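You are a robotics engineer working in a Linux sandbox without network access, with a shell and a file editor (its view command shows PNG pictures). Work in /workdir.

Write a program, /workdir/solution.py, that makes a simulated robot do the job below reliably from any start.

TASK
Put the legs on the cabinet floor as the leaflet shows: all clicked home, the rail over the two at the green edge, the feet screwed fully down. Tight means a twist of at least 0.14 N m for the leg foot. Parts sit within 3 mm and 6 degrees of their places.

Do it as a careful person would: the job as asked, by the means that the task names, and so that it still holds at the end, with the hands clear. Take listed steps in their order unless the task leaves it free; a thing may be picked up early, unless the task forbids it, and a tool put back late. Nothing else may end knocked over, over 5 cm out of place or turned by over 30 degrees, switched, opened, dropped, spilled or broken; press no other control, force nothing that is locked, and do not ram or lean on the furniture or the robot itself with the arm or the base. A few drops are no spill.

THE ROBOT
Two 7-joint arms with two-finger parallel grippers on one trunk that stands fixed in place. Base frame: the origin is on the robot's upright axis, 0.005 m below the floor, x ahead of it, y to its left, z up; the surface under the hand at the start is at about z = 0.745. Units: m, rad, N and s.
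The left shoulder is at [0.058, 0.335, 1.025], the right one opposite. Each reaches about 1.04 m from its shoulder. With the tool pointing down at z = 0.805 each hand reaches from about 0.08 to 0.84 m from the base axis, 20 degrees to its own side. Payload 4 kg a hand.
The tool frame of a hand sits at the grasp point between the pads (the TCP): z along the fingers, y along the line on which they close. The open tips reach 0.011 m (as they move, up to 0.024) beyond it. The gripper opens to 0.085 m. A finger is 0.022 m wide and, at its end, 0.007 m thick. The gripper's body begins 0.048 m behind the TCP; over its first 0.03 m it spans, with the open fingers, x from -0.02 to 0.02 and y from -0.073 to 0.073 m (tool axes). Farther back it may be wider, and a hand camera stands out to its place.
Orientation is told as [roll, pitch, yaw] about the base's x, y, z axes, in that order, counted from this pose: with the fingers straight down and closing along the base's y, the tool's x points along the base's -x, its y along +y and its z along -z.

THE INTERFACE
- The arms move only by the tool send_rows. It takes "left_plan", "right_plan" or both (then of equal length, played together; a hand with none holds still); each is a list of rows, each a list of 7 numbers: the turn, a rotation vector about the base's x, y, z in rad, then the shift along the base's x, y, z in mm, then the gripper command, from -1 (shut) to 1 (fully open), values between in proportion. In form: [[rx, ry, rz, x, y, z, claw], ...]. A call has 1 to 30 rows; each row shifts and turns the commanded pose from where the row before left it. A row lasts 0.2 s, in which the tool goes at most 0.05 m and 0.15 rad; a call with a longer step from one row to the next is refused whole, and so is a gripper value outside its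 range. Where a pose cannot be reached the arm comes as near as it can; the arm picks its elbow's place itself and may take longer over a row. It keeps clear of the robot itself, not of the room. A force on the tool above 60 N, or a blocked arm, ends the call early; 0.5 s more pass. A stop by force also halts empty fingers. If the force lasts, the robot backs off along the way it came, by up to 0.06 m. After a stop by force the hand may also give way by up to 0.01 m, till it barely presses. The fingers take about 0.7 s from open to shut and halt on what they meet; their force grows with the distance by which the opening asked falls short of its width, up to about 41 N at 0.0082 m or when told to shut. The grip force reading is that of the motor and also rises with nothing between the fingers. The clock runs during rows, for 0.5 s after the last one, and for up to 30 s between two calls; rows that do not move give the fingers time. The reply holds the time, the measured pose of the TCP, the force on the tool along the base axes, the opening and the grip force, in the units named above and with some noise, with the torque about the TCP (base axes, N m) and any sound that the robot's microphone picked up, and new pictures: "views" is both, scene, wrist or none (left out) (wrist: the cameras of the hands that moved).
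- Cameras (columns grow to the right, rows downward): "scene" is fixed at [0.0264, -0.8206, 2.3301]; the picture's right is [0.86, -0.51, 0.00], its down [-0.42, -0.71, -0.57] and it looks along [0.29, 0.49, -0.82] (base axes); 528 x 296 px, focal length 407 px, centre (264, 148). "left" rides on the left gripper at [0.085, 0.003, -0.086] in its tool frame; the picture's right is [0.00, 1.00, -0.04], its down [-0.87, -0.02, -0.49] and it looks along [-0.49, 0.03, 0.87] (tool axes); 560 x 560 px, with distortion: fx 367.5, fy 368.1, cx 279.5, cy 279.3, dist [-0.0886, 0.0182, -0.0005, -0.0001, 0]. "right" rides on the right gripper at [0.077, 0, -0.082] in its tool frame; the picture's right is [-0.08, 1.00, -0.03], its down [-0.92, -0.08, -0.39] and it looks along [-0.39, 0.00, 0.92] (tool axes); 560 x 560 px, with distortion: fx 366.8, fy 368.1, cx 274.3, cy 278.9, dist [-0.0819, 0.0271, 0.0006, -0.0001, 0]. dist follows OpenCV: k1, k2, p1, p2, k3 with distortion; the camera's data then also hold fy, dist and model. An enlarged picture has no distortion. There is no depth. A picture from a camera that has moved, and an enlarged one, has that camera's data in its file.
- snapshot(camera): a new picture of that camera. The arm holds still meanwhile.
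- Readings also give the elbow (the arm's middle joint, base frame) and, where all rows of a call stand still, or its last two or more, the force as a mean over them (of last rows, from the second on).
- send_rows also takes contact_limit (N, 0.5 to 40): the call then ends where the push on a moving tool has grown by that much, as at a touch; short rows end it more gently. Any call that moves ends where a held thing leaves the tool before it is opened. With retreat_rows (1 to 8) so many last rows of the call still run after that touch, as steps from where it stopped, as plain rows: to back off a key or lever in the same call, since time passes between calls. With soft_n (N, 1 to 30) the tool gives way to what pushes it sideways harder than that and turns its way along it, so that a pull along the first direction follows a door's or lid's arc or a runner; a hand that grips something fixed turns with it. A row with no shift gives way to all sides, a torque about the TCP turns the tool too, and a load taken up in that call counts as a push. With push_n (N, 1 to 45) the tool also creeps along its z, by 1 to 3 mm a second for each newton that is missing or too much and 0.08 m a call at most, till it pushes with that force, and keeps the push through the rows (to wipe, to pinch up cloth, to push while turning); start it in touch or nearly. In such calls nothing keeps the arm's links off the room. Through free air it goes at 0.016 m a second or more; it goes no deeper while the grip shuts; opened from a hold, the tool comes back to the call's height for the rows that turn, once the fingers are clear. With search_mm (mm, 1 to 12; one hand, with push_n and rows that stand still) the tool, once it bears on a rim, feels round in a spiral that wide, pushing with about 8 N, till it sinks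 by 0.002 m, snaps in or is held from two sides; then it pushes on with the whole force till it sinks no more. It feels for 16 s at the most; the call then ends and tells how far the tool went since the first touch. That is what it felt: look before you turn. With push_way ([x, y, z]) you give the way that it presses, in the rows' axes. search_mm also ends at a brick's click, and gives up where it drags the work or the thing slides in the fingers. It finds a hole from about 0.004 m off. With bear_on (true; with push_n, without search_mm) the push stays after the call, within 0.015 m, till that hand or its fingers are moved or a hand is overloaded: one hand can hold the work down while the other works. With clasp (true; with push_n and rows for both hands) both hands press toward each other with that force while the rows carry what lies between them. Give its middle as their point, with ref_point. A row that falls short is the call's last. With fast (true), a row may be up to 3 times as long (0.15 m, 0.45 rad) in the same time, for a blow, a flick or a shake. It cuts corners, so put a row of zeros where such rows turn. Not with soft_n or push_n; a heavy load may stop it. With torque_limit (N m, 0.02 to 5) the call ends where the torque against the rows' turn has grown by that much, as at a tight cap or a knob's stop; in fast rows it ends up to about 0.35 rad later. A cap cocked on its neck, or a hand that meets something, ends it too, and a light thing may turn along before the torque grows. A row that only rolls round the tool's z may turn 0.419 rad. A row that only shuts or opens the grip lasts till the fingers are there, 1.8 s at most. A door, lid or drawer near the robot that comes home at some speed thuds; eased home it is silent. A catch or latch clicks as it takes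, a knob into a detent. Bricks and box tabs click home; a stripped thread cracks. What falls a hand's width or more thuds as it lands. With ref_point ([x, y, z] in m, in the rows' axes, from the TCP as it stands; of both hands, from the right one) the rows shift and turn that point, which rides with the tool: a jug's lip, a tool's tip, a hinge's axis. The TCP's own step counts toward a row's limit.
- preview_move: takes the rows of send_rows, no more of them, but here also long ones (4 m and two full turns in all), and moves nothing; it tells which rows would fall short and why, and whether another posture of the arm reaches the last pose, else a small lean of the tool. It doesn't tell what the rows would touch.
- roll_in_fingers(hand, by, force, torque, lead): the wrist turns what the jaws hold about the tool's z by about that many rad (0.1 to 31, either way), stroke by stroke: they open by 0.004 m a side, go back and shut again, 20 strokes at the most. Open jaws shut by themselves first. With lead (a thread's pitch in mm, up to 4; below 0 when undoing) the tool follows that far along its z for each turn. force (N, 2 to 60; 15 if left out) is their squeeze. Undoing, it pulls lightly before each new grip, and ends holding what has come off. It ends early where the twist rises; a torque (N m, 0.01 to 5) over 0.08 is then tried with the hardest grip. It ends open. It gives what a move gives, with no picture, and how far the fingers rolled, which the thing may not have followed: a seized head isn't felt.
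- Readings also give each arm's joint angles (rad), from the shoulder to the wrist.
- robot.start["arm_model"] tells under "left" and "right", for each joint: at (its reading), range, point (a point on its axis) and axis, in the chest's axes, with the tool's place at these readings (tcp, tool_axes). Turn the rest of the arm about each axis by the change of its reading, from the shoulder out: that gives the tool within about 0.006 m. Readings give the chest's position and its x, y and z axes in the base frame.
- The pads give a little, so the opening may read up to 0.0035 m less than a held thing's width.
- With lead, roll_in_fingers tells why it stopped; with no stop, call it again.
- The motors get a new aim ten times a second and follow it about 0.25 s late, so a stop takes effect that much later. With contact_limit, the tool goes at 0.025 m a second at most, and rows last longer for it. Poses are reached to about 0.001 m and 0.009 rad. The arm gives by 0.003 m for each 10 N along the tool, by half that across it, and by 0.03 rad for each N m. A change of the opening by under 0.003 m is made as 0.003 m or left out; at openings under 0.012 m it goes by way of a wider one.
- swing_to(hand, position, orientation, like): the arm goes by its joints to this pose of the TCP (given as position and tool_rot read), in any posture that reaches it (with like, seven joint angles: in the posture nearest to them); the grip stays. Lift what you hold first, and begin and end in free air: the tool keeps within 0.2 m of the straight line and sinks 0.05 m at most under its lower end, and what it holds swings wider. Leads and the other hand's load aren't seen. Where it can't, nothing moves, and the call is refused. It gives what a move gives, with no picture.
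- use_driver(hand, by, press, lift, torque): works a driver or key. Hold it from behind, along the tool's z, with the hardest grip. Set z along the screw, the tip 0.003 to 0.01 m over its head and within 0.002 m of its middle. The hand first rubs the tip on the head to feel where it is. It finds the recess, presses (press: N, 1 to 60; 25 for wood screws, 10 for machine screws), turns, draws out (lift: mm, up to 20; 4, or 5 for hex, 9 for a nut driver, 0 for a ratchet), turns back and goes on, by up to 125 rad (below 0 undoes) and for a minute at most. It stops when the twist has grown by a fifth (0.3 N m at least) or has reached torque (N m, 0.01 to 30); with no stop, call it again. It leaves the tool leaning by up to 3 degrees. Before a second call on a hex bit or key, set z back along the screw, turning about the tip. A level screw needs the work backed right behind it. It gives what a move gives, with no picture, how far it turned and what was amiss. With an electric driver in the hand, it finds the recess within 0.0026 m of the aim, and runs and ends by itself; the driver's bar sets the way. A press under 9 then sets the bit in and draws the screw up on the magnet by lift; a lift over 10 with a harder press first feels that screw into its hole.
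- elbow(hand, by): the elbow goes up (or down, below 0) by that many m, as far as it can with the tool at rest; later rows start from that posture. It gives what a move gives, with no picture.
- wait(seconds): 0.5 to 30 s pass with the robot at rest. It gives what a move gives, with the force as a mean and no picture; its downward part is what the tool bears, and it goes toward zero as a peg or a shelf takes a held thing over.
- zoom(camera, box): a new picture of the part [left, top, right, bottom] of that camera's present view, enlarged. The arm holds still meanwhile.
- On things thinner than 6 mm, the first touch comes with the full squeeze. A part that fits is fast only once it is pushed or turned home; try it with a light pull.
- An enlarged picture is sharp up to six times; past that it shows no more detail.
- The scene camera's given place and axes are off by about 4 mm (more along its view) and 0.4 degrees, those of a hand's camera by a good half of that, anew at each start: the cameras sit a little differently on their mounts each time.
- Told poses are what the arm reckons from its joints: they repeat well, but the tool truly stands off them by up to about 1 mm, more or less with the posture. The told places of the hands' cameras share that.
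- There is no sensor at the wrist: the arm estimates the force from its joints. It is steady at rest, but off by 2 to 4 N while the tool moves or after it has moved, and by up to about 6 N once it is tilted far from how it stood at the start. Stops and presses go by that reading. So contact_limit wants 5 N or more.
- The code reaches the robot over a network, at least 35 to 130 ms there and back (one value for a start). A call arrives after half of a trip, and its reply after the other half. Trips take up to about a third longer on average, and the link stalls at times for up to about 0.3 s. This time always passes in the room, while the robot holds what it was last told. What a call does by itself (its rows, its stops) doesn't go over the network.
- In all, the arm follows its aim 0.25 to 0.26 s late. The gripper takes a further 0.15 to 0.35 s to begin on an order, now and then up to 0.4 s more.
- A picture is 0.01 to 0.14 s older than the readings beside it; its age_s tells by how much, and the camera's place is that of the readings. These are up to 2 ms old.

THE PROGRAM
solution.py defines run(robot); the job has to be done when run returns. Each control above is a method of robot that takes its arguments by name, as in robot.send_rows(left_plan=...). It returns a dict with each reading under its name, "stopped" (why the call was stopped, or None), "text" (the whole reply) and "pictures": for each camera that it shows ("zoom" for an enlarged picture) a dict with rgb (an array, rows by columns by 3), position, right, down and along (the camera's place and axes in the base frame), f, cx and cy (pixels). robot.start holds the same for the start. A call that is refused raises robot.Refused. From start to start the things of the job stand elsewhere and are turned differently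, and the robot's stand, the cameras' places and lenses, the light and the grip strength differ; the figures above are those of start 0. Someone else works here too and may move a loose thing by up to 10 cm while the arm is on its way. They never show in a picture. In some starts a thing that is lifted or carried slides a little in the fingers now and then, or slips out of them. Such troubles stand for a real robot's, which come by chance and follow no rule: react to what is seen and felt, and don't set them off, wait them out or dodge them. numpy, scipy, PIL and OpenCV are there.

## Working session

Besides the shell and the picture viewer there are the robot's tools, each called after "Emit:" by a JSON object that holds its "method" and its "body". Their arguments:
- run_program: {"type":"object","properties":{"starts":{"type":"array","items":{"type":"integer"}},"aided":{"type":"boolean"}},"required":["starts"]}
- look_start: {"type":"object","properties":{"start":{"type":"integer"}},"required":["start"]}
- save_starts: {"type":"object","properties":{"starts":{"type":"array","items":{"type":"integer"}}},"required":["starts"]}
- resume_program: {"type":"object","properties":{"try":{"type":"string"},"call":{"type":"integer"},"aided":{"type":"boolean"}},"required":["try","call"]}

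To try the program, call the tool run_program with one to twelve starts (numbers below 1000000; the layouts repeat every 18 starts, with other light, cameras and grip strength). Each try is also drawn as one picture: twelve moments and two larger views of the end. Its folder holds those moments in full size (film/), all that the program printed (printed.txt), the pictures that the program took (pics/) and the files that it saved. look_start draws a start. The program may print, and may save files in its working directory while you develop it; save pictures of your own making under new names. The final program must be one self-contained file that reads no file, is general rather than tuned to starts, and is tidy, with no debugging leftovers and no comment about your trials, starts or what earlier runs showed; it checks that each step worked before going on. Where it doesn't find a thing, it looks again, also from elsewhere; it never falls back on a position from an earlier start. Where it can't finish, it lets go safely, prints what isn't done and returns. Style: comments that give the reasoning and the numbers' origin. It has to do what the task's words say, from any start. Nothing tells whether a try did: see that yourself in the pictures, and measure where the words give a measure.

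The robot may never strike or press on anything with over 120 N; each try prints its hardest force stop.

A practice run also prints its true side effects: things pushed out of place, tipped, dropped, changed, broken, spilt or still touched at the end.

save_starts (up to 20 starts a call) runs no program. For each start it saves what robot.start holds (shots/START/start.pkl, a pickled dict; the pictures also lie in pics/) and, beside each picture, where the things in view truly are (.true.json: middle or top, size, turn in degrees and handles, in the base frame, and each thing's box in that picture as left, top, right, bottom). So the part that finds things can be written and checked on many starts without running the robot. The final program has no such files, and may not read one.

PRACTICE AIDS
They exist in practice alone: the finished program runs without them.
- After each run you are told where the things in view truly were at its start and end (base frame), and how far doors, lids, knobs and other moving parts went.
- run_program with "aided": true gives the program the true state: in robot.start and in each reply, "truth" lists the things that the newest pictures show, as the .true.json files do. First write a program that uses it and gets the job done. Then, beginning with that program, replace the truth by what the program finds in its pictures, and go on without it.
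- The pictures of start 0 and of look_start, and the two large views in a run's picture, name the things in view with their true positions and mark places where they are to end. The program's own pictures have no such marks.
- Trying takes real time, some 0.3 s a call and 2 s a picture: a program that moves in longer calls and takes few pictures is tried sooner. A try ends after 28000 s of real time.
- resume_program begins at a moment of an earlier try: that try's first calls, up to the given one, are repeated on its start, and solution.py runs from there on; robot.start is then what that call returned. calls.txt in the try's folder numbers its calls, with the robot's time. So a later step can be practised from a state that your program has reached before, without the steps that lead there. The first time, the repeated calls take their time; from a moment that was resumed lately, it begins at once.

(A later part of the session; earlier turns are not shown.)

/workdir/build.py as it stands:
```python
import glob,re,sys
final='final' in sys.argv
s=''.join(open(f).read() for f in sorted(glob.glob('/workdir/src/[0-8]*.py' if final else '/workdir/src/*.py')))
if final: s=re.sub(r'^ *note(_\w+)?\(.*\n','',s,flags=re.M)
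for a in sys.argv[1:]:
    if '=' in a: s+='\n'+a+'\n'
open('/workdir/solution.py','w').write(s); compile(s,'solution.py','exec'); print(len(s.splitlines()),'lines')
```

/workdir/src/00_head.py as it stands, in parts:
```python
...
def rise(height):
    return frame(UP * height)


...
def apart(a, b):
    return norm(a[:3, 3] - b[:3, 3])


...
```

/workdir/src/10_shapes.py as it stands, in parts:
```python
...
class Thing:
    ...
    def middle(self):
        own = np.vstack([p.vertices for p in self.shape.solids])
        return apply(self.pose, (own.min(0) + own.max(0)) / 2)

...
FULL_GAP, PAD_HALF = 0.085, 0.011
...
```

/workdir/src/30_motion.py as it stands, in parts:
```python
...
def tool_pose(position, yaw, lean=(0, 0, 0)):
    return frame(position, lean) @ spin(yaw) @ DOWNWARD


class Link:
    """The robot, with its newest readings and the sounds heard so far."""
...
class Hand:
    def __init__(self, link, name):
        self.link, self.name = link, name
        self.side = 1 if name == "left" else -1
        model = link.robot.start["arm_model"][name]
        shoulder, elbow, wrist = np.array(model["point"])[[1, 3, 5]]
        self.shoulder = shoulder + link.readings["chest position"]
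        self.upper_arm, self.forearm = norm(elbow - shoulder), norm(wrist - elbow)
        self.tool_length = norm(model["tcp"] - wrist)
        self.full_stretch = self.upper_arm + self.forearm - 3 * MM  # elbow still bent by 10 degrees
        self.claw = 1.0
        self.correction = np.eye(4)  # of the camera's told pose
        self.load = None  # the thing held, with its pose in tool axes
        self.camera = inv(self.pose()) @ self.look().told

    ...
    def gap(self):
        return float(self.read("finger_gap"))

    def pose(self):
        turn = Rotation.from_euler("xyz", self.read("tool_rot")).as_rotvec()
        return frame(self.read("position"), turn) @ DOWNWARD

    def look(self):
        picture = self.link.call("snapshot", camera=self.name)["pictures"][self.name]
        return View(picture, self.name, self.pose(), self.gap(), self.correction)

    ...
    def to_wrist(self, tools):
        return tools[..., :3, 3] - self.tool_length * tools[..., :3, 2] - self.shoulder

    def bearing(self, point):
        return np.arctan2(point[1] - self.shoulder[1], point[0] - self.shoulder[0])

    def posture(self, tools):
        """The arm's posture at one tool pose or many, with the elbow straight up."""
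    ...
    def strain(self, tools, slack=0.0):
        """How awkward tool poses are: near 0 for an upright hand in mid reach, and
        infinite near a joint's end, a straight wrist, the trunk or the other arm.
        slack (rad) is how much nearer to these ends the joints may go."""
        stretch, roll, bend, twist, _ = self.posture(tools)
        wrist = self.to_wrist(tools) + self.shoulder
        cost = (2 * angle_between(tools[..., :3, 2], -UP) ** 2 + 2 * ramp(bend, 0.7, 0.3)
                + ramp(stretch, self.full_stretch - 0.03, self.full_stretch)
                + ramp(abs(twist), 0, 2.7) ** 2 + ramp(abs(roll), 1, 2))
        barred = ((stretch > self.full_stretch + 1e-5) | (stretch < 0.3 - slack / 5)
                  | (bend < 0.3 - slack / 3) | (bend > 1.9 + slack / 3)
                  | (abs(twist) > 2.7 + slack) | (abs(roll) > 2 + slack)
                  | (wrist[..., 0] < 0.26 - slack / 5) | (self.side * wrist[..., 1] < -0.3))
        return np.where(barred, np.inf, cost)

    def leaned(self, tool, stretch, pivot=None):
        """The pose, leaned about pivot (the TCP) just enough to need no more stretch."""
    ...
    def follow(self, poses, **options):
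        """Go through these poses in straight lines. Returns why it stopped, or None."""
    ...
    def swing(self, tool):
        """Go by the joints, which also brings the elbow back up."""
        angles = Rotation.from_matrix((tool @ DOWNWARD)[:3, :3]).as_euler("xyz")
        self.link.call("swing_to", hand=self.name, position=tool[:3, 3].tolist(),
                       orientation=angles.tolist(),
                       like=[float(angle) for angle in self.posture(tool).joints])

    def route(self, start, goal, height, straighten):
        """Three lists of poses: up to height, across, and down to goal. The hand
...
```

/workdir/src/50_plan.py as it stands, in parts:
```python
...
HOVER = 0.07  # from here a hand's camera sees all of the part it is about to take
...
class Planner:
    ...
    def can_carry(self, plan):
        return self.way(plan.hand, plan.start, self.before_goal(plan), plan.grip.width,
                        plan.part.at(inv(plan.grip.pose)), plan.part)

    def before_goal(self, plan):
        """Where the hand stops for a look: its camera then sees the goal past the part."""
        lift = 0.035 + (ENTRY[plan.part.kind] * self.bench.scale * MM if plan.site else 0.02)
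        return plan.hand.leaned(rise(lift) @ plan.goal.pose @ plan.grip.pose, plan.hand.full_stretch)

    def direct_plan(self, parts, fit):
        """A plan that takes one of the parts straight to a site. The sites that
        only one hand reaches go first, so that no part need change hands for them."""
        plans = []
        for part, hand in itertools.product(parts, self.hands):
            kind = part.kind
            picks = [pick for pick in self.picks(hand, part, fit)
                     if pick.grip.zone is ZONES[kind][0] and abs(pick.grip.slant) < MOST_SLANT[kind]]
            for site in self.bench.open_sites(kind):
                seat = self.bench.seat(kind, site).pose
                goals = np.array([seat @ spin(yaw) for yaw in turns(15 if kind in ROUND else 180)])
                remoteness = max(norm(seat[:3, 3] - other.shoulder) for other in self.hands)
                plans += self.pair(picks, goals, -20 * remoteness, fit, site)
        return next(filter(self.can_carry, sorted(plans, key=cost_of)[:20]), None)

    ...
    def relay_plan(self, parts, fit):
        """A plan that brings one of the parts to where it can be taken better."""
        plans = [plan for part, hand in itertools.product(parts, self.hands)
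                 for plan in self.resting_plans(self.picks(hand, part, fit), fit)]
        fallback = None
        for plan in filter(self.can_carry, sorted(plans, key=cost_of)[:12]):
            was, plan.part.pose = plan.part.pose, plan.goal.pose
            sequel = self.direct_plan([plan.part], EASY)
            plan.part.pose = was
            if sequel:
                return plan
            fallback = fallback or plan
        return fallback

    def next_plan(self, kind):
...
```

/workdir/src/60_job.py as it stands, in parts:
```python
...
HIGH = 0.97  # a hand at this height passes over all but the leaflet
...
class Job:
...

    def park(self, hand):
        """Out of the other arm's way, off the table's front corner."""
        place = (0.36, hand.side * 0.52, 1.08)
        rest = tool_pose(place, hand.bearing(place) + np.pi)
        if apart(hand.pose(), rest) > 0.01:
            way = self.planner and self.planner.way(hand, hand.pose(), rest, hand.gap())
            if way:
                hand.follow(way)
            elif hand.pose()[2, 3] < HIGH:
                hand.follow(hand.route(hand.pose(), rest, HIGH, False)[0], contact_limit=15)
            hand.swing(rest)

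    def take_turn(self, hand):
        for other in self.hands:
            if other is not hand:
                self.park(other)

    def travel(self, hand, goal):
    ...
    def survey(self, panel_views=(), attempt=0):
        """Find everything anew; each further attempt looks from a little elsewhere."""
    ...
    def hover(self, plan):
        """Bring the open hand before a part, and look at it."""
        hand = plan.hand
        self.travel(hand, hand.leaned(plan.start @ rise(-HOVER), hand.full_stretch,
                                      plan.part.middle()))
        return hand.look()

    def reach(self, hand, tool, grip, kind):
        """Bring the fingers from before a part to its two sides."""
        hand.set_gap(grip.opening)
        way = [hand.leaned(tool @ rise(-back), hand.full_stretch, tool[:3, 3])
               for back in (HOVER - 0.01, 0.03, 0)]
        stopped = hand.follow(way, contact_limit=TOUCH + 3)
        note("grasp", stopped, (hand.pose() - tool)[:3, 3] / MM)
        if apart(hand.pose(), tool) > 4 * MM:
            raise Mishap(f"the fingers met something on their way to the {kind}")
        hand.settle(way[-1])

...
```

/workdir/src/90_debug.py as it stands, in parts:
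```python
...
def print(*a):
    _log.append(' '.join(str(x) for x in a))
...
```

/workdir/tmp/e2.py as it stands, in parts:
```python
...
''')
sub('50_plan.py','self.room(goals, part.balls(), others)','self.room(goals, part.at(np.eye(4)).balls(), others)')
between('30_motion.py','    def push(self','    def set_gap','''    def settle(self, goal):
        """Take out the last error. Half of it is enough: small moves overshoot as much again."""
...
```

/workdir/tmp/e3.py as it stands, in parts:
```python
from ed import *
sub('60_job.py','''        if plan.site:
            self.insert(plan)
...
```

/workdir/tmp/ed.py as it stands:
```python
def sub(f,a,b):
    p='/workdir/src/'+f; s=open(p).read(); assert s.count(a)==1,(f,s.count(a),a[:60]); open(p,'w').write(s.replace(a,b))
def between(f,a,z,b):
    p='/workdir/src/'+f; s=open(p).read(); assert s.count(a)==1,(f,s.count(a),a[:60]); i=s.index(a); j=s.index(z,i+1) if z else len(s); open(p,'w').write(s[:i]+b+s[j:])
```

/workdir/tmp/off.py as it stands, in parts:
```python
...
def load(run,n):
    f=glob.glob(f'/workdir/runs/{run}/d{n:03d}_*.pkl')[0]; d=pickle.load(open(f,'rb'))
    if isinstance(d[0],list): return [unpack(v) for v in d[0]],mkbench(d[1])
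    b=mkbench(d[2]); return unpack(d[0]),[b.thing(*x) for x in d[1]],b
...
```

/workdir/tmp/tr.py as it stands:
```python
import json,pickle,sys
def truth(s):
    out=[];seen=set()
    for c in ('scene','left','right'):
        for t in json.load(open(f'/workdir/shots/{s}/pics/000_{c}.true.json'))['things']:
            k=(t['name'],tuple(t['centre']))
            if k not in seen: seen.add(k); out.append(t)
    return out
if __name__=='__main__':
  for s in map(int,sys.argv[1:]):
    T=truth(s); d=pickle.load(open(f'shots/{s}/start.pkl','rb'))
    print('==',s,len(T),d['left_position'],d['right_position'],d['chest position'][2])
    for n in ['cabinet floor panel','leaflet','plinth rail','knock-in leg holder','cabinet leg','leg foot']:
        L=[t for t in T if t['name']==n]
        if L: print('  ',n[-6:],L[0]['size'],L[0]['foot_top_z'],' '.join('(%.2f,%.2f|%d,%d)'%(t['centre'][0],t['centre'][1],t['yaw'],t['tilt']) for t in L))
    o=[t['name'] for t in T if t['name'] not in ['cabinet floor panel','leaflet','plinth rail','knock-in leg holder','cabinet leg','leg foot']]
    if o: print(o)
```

```bash
cd /workdir && cat tmp/ed.py tmp/off.py tmp/show.py tmp/t6.py tmp/hist.py; ls runs/017_start8 | head -20; ls shots | wc -l
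```

```text
def sub(f,a,b):
    p='/workdir/src/'+f; s=open(p).read(); assert s.count(a)==1,(f,s.count(a),a[:60]); open(p,'w').write(s.replace(a,b))
def between(f,a,z,b):
    p='/workdir/src/'+f; s=open(p).read(); assert s.count(a)==1,(f,s.count(a),a[:60]); i=s.index(a); j=s.index(z,i+1) if z else len(s); open(p,'w').write(s[:i]+b+s[j:])
import glob,pickle,sys,time
for f in sorted(glob.glob('/workdir/src/[0-8]*.py')): exec(compile(open(f).read(),f,'exec'))
np.set_printoptions(suppress=True,precision=3,linewidth=200)
def data(s):
    return pickle.load(open(sorted(glob.glob(f'/workdir/runs/*_start{s}/data.pkl'))[-1],'rb'))
def mosaic(ims,cols,out='/workdir/tmp/a.png'):
    ims=list(ims)
    while len(ims)%cols: ims.append(ims[0]*0)
    cv2.imwrite(out,np.vstack([np.hstack(ims[i:i+cols]) for i in range(0,len(ims),cols)]))
def setup(s):
    d=data(s); p,sc,C=pickle.load(open(f'/workdir/tmp/cal{s}.pkl','rb'))
    if p[0,1]<0: p=p@spin(np.pi)
    return d,p,sc,[View(*a,C[a[1]]) for a in d['cal']],[View(*a,C[a[1]]) for a in d['sur']]
VERB=False
def note(*a):
    if VERB: print(*[np.round(x,3) if isinstance(x,(float,np.ndarray,np.floating)) else x for x in a])
NAMES={'knock-in leg holder':'holder','cabinet leg':'leg','leg foot':'foot','plinth rail':'rail'}
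def compare(loose,truth):
    out=[]; T=[t for t in truth if t['name'] in NAMES]; used=set()
    for t in T:
        k=NAMES[t['name']]; c=[x for x in loose if x.kind==k]
        if not c: out.append(f'MISSING {k} {t["centre"]}'); continue
        x=min(c,key=lambda x:norm(x.middle()-t['centre'])); e=(x.middle()-t['centre'])*1000
        if norm(e)>15: out.append(f'MISSING {k} {t["centre"]}'); continue
        if id(x) in used: continue
        used.add(id(x)); dy=''
        if k in('holder','rail'): dy='|%.0f'%((np.degrees(np.arctan2(x.pose[1,0],x.pose[0,0]))-t['yaw']+90)%180-90)
        if abs(x.tilt()/DEG-t['tilt'])>2: dy+='|T%.0f'%(x.tilt()/DEG-t['tilt'])
        out.append('%s(%.0f,%.0f,%.0f%s)'%(k[0],*e,dy))
    out+=[f'EXTRA {x.kind} {x.middle()}' for x in loose if id(x) not in used]
    return ' '.join(out).replace('-0,','0,').replace('-0)','0)').replace('-0|','0|')
def draw(v,things,centre=None,half=60,size=300,tone=None):
    c=v.project(things[0].middle() if centre is None else centre); k=size/(2*half)
    M=np.array([[k,0,size/2-k*c[0]],[0,k,size/2-k*c[1]]])
    src=v.rgb[:,:,::-1] if tone is None else np.dstack([v.tones[tone][...,0]]*2+[255-v.tones[tone][...,1]])
    im=cv2.warpAffine(np.ascontiguousarray(src),M,(size,size),flags=cv2.INTER_CUBIC)
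    for t in things:
        P,N,D=outline(v,[[t]],0.003)
        if len(P):
          for a,b,d in zip(v.project(P)@M[:,:2].T+M[:,2],v.project(P+N*0.002)@M[:,:2].T+M[:,2],D):
            if abs(a).max()<1e4: cv2.circle(im,tuple((a*16).astype(int)),12,(0,0,255) if d else (0,255,0),-1,cv2.LINE_AA,4)
    return im
def note_picture(*a): pass
def note_views(*a): pass
def note_parts(*a): pass
def unpack(d):
    v=View.__new__(View); v.__dict__.update(d); v.rgb=cv2.imdecode(d['rgb'],-1); v.clear=cv2.imdecode(d['clear'],-1); v.tones={}; return v
def mkbench(d):
    b=Bench.__new__(Bench); b.__dict__.update(d); b.shapes=make_shapes(b.scale); b.panel=b.thing('panel',d['panel'])
    b.loose=[b.thing(*x) for x in d['loose']]; b.leaflet=[Thing('leaflet',leaflet_shape(s),p) for s,p in d['leaflet']]
    b.mat=[Thing('mat',Shape([Piece(v)],[],[]),np.eye(4)) for v in d['mat']]; return b
def load(run,n):
    f=glob.glob(f'/workdir/runs/{run}/d{n:03d}_*.pkl')[0]; d=pickle.load(open(f,'rb'))
    if isinstance(d[0],list): return [unpack(v) for v in d[0]],mkbench(d[1])
    b=mkbench(d[2]); return unpack(d[0]),[b.thing(*x) for x in d[1]],b
def holes_of(b): return [b.thing("holes", b.panel.pose @ frame(np.append(site, 0) * b.scale * MM)) for site in b.open_sites("holder")]
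def full(v,things,size=560,box=None):
    box=box or (0,0,560); k=size/box[2]; M=np.array([[k,0,-k*box[0]],[0,k,-k*box[1]]],float)
    im=cv2.warpAffine(np.ascontiguousarray(v.rgb[:,:,::-1]),M,(size,size),flags=cv2.INTER_CUBIC)
    for t in things:
        P,N,D=outline(v,[[t]],0.002)
        if len(P):
          for a,d in zip(v.project(P)@M[:,:2].T+M[:,2],D):
            if abs(a).max()<1e4: cv2.circle(im,tuple((a*16).astype(int)),12,(0,0,255) if d else (0,255,0),-1,cv2.LINE_AA,4)
    return im
exec(open('/workdir/tmp/off.py').read())
ims=[]
for a in sys.argv[1:]:
    r,ns=a.split(':')
    for n in ns.split(','):
        v,T,b=load(r,int(n)); ims.append(full(v,T+holes_of(b),500))
mosaic(ims,min(len(ims),3))
from off import *
from tr import truth
class FR:
    class Refused(Exception): pass
    def __init__(s,st): s.start=st
    def snapshot(s,camera): return {'pictures':s.start['pictures']}
def world(s):
    st=pickle.load(open(f'/workdir/shots/{s}/start.pkl','rb')); link=Link(FR(st)); hands=[Hand(link,n) for n in ('left','right')]
    T=truth(s); P=[t for t in T if 'panel' in t['name']][0]; sc=P['size'][0]/0.368
    pose=frame((*P['centre'][:2],P['foot_top_z'][1]),UP*P['yaw']*DEG)
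    B=Bench.__new__(Bench); B.scale=sc; B.shapes=make_shapes(sc); B.panel=B.thing('panel',pose); B.table=pose[2,3]-0.016*sc-0.003; B.area=pose@rise(B.table-pose[2,3]); B.mat=[]; B.placed=set(); B.fast=set()
    L=[t for t in T+truth((s+18)%36)+(list(data(s%18)['truth'].values()) if s%18<13 else []) if t['name']=='leaflet']
    if L: L=L[0]; w,dp,h=L['size']; base=frame((*L['centre'][:2],B.table),UP*L['yaw']*DEG)@frame((0,-dp/2,0))
    else: w=0.42; base=B.area@frame((0,0.25,0))
    B.leaflet=[Thing('leaflet',leaflet_shape(w/0.42),base@frame(rotvec=(60*DEG,0,0)))]
    B.loose=[B.thing(NAMES[t['name']],spin(t['yaw']*DEG)@pitch(-t['tilt']*DEG)).set_on(np.array([*t['centre'][:2],B.table])) for t in T if t['name'] in NAMES]
    return B,hands
def play(B,hands,kinds=ORDER):
    PL=Planner(B,hands); out=[]
    for kind in kinds:
        n=0
        while B.open_sites(kind) and n<14:
            n+=1
            try: p=PL.next_plan(kind)
            except Mishap as m: out.append('FAIL '+str(m)+str([t.middle() for t in B.loose if t.kind==kind])); return out
            ln=lambda T: angle_between(T[:3,2],-UP)/DEG
            out.append('%s%s%.0f/%.0f%s%s'%(p.hand.name[0].upper(),kind[0],ln(p.start),ln(p.goal.pose@p.grip.pose),'' if p.site else '>rest%.0f'%(p.goal.tilt()/DEG),'!' if p.grip.opening-p.grip.width<0.009 else ''))
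            if p.site:
                B.loose.remove(p.part); B.placed.add((kind,p.site))
                if kind=='foot':
                    g=PL.top_grip(p.goal.at(rise(0.008)@p.goal.pose))
                    if ln(g.start)>0.1: out[-1]+='(top %.1f)'%ln(g.start)
            else: p.part.pose=p.goal.pose
    return out
if __name__=='__main__':
  for s in map(int,sys.argv[1:]):
    t=time.time(); print(s,' '.join(play(*world(s))),'t%.0f'%(time.time()-t),flush=True)
import sys,glob,pickle,numpy as np
run=sys.argv[1]; xy=np.array([float(sys.argv[2]),float(sys.argv[3])]); last=None
for f in sorted(glob.glob(f'/workdir/runs/{run}/d*.pkl')):
    d=pickle.load(open(f,'rb'))[-1]
    s=' '.join(f"{t['name'][-4:]}{t['centre']}T{t['tilt']}" for t in d['truth'] if np.linalg.norm(t['centre'][:2]-xy)<0.03 and t['centre'][2]<0.885)
    if s and s!=last: print("\n"+f.split("/")[-1][1:-4],s,end=" "); last=s
    elif s: print(f.split("/")[-1][1:4],end=" ")
calls.txt
d001_survey.pkl
d002_again.pkl
d003_load.pkl
d004_site.pkl
d005_height.pkl
d006_again.pkl
d007_load.pkl
d008_site.pkl
d009_height.pkl
d010_again.pkl
d011_survey.pkl
d012_again.pkl
d013_load.pkl
d014_site.pkl
d015_height.pkl
d016_again.pkl
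d017_load.pkl
d018_site.pkl
d019_height.pkl
36
```

```bash
cd /workdir/tmp && cat >> off.py <<'EOF'
def note_load(*a): pass
def _vs(t): return ''
class FR:
    class Refused(Exception): pass
    def __init__(s,st): s.start=st
    def snapshot(s,camera): return {'pictures':s.start['pictures']}
def mkhands(s):
    st=pickle.load(open(f'/workdir/shots/{s%36}/start.pkl','rb')); link=Link(FR(st)); return [Hand(link,n) for n in ('left','right')]
EOF
ls ../runs/017_start8 | grep survey; cat > t20.py <<'EOF'
from off import *
import re
f=sorted(glob.glob('/workdir/runs/017_start8/d*survey.pkl'))[-2]
n=int(re.search(r'd(\d+)_',f).group(1))
views,b=load('017_start8',n)
hands=mkhands(8); P=Planner(b,hands)
p=P.next_plan('leg'); h=p.hand
hov=h.leaned(p.start@rise(-HOVER),h.full_stretch,p.part.middle())
for T in (p.start,hov): print(h.name,h.to_wrist(T)+h.shoulder,h.posture(T)[:4],h.strain(T),h.strain(T,0.3))
EOF
python3 t20.py; cd ..; for s in 4 5 6 7 8 13; do echo == $s; ./lg 017 $s 120 | grep -e PROVE | sed -E 's/.*PROVE//' | tr '\n' ';'; echo; ./lg 017 $s 200 | grep -c snap; ./lg 017 $s 120 | grep -e 'HEARD' | sed -E 's/.*HEARD//' | sort | uniq -c; done
```

```text
d001_survey.pkl
d011_survey.pkl
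d037_survey.pkl
d038_survey.pkl
d039_survey.pkl
left [ 0.355 -0.294  1.066] (np.float64(0.6952683478171806), np.float64(0.3591407444710246), np.float64(1.2476696498519744), np.float64(1.0784399766501256)) 0.39108666220813715 0.39108666220813715
left [ 0.333 -0.302  1.132] (np.float64(0.7014942702208484), np.float64(0.34695144480787954), np.float64(1.3770971083230554), np.float64(1.091898844079819)) inf inf
== 4
 right (-125, -90) 0.143 0.243; right (125, -90) 0.043 0.143; right (-125, 90) 0.243 0.143; right (125, 90) 0.143 0.043;
30
      8  snap send_rows
== 5
 right (-125, -90) 0.244 0.244; right (125, -90) 0.444 0.444; left (-125, 90) 0.644 0.644; right (125, 90) 0.144 0.144;
28
      8  snap send_rows
== 6
 right (-125, -90) 0.452 -0.047; right (125, -90) 0.352 0.252; left (-125, 90) 0.452 -0.047; right (125, 90) 0.352 0.252;
26
      8  snap send_rows
== 7
 right (-125, -90) -0.275 -0.275; right (125, -90) -0.375 -0.275; left (-125, 90) 0.924 1.124; right (125, 90) 0.024 -0.375;
24
      8  snap send_rows
== 8
 right (-125, -90) 0.349 0.249; right (125, -90) 0.449 -0.050; left (-125, 90) 0.149 -0.050; right (125, 90) 0.249 0.049;
28
      8  snap send_rows
== 13
 right (-125, -90) 0.426 0.326; right (125, -90) 0.726 -0.073; right (-125, 90) 0.626 0.226; right (125, 90) 0.326 0.026;
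27
      8  snap send_rows
```

```bash
cd /workdir/tmp && cat > e.py <<'EOF'
from ed import *
sub('30_motion.py','''                  | (wrist[..., 0] < 0.26 - slack / 5) | (self.side * wrist[..., 1] < -0.3))''',
'''                  | (wrist[..., 0] < 0.26 - slack / 5)
                  | (self.side * wrist[..., 1] < -0.3 - slack / 5))''')
sub('30_motion.py','''        self.claw = 1.0
''','''        corner = (0.36, self.side * 0.52, 1.08)  # out of the other arm's way, off the table
        self.rest = tool_pose(corner, self.bearing(corner) + np.pi)
        self.claw = 1.0
''')
between('60_job.py','''    def park(self, hand):''','''    def take_turn''','''    def park(self, hand):
        if apart(hand.pose(), hand.rest) > 0.01:
            way = self.planner and self.planner.way(hand, hand.pose(), hand.rest, hand.gap())
            if way:
                hand.follow(way)
            elif hand.pose()[2, 3] < HIGH:
                hand.follow(hand.route(hand.pose(), hand.rest, HIGH, False)[0], contact_limit=15)
            hand.swing(hand.rest)

''')
between('60_job.py','''        hand = plan.hand
        self.travel(hand, hand.leaned(plan.start @ rise(-HOVER)''','''    def reach''','''        self.travel(plan.hand, self.planner.before_part(plan))
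        return plan.hand.look()

''')
sub('50_plan.py','''    def before_goal(self, plan):''','''    def is_feasible(self, plan):
        return (self.way(plan.hand, plan.hand.rest, self.before_part(plan), FULL_GAP)
                and self.can_carry(plan))

    def before_part(self, plan):
        """Where the open hand stops for a look at the part."""
        return plan.hand.leaned(plan.start @ rise(-HOVER), plan.hand.full_stretch,
                                plan.part.middle())

    def before_goal(self, plan):''')
sub('50_plan.py','filter(self.can_carry, sorted(plans, key=cost_of)[:20])','filter(self.is_feasible, sorted(plans, key=cost_of)[:20])')
sub('50_plan.py','filter(self.can_carry, sorted(plans, key=cost_of)[:12])','filter(self.is_feasible, sorted(plans, key=cost_of)[:12])')
EOF
python3 e.py && (timeout 500 python3 t6.py 8 9 10 11 12 14 > o1.txt & timeout 500 python3 t6.py 15 16 17 18 19 20 21 > o2.txt; wait; cat o1.txt o2.txt) && cd .. && python3 build.py MOST_MISHAPS=8
```

```text
8 Lh8/8 Rh15/15 Lh8/8 Rh15/15 Rl34/52 Ll19/68 Ll13/4>rest86 Rl34/52 Rl4/4>rest86 Ll20/68 Rr0/0 Lf8/8 Rf0/0 Lf8/8 Rf8/8 t7
9 Lh0/0 Rh8/8 Rh0/0 Lh0/0 Rl15/15 Ll34/52 Rl4/4>rest86 Ll41/45 Ll12/12>rest86 Ll22/68 Rr8/8 Lf0/0 Rf0/0 Lf8/8 Rf23/23 t6
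10 Rh0/0 Lh0/0 Lh0/0 Lh8/8 Ll34/52 Ll34/52 Rl13/4>rest86 Ll41/45 Ll20/4>rest86 Rl34/52 Rr0/0 Rf8/8 Lf8/8 Rf8/8 Rf8/8 t6
11 Lh0/0 Lh8/8 Lh8/8 Lh8/8 Rl34/52 Ll34/52 Ll19/68 Rl19/68 Rr0/0 Lf0/0 Rf8/8 Rf8/8 Rf0/0 t4
12 Lh0/0 Lh8/8 Rh8/8 Rh8/8 Ll26/60 Rl27/60 Ll12/75>rest0 Ll0/0 Rl19/19>rest86 Ll28/60 Rr0/0 Lf8/8 Rf0/0 Lf8/8 Lf15/15 t6
14 Rh8/8 Lh0/0 Lh0/0 Rh8/8 Rl41/45 Ll27/60 Ll26/60 Rl22/68 Rr0/0 Rf0/0 Lf8/8 Rf0/0 Rf0/0 t5
15 Rh8/8 Lh0/0 Lh8/8 Rh0/0 Ll41/45 Rl26/60 Ll34/52 Rl24/4>rest86! Ll26/60 Rr0/0 Rf0/0 Lf0/0 Lf8/8 Rf15/15 t6
16 Rh8/8 Lh0/0 Lh8/8 Rh8/8 Ll41/45 Ll41/45 Rl35/52 Rl12/12>rest86 Ll35/52 Rr0/0 Rf0/0 Lf15/15 Rf0/0 Rf0/0 t6
17 Rh0/0 Lh8/8 Lh8/8 Lh8/8 Rl23/23 Rl26/60 Ll22/68 Rl27/12>rest86! Ll26/60 Rr0/0 Rf0/0 Lf8/8 Rf0/0 Lf0/0 t6
18 Lh0/0 Lh8/8 Lh0/0 Lh0/0 Ll15/15 Ll34/52 Rl42/45 Ll6/4>rest86 Rl27/60 Rr0/0 Lf8/8 Rf8/8 Lf8/8 Lf15/15 t6
19 Lh0/0 Rh8/8 Lh8/8 Lh8/8 Rl15/15 Rl34/52 Ll16/4>rest86 Rl41/45 Rl27/12>rest86! Ll41/45 Rr0/0 Lf8/8 Rf0/0 Lf8/8 Lf15/15 t10
20 Rh8/8 Rh8/8 Lh0/0 Lh8/8 Rl34/52 Rl19/68 Ll22/68 Rl9/4>rest86 Rl19/68 Rr0/0 Rf0/0 Rf0/0 Rf8/8 Rf8/8 t6
21 Lh0/0 Lh8/8 Rh0/0 Rh15/15 Ll34/52 Rl26/60 Ll34/52 Ll20/68 Rr0/0 Lf0/0 Lf15/15 Lf0/0 Lf8/8 t5
1823 lines
```

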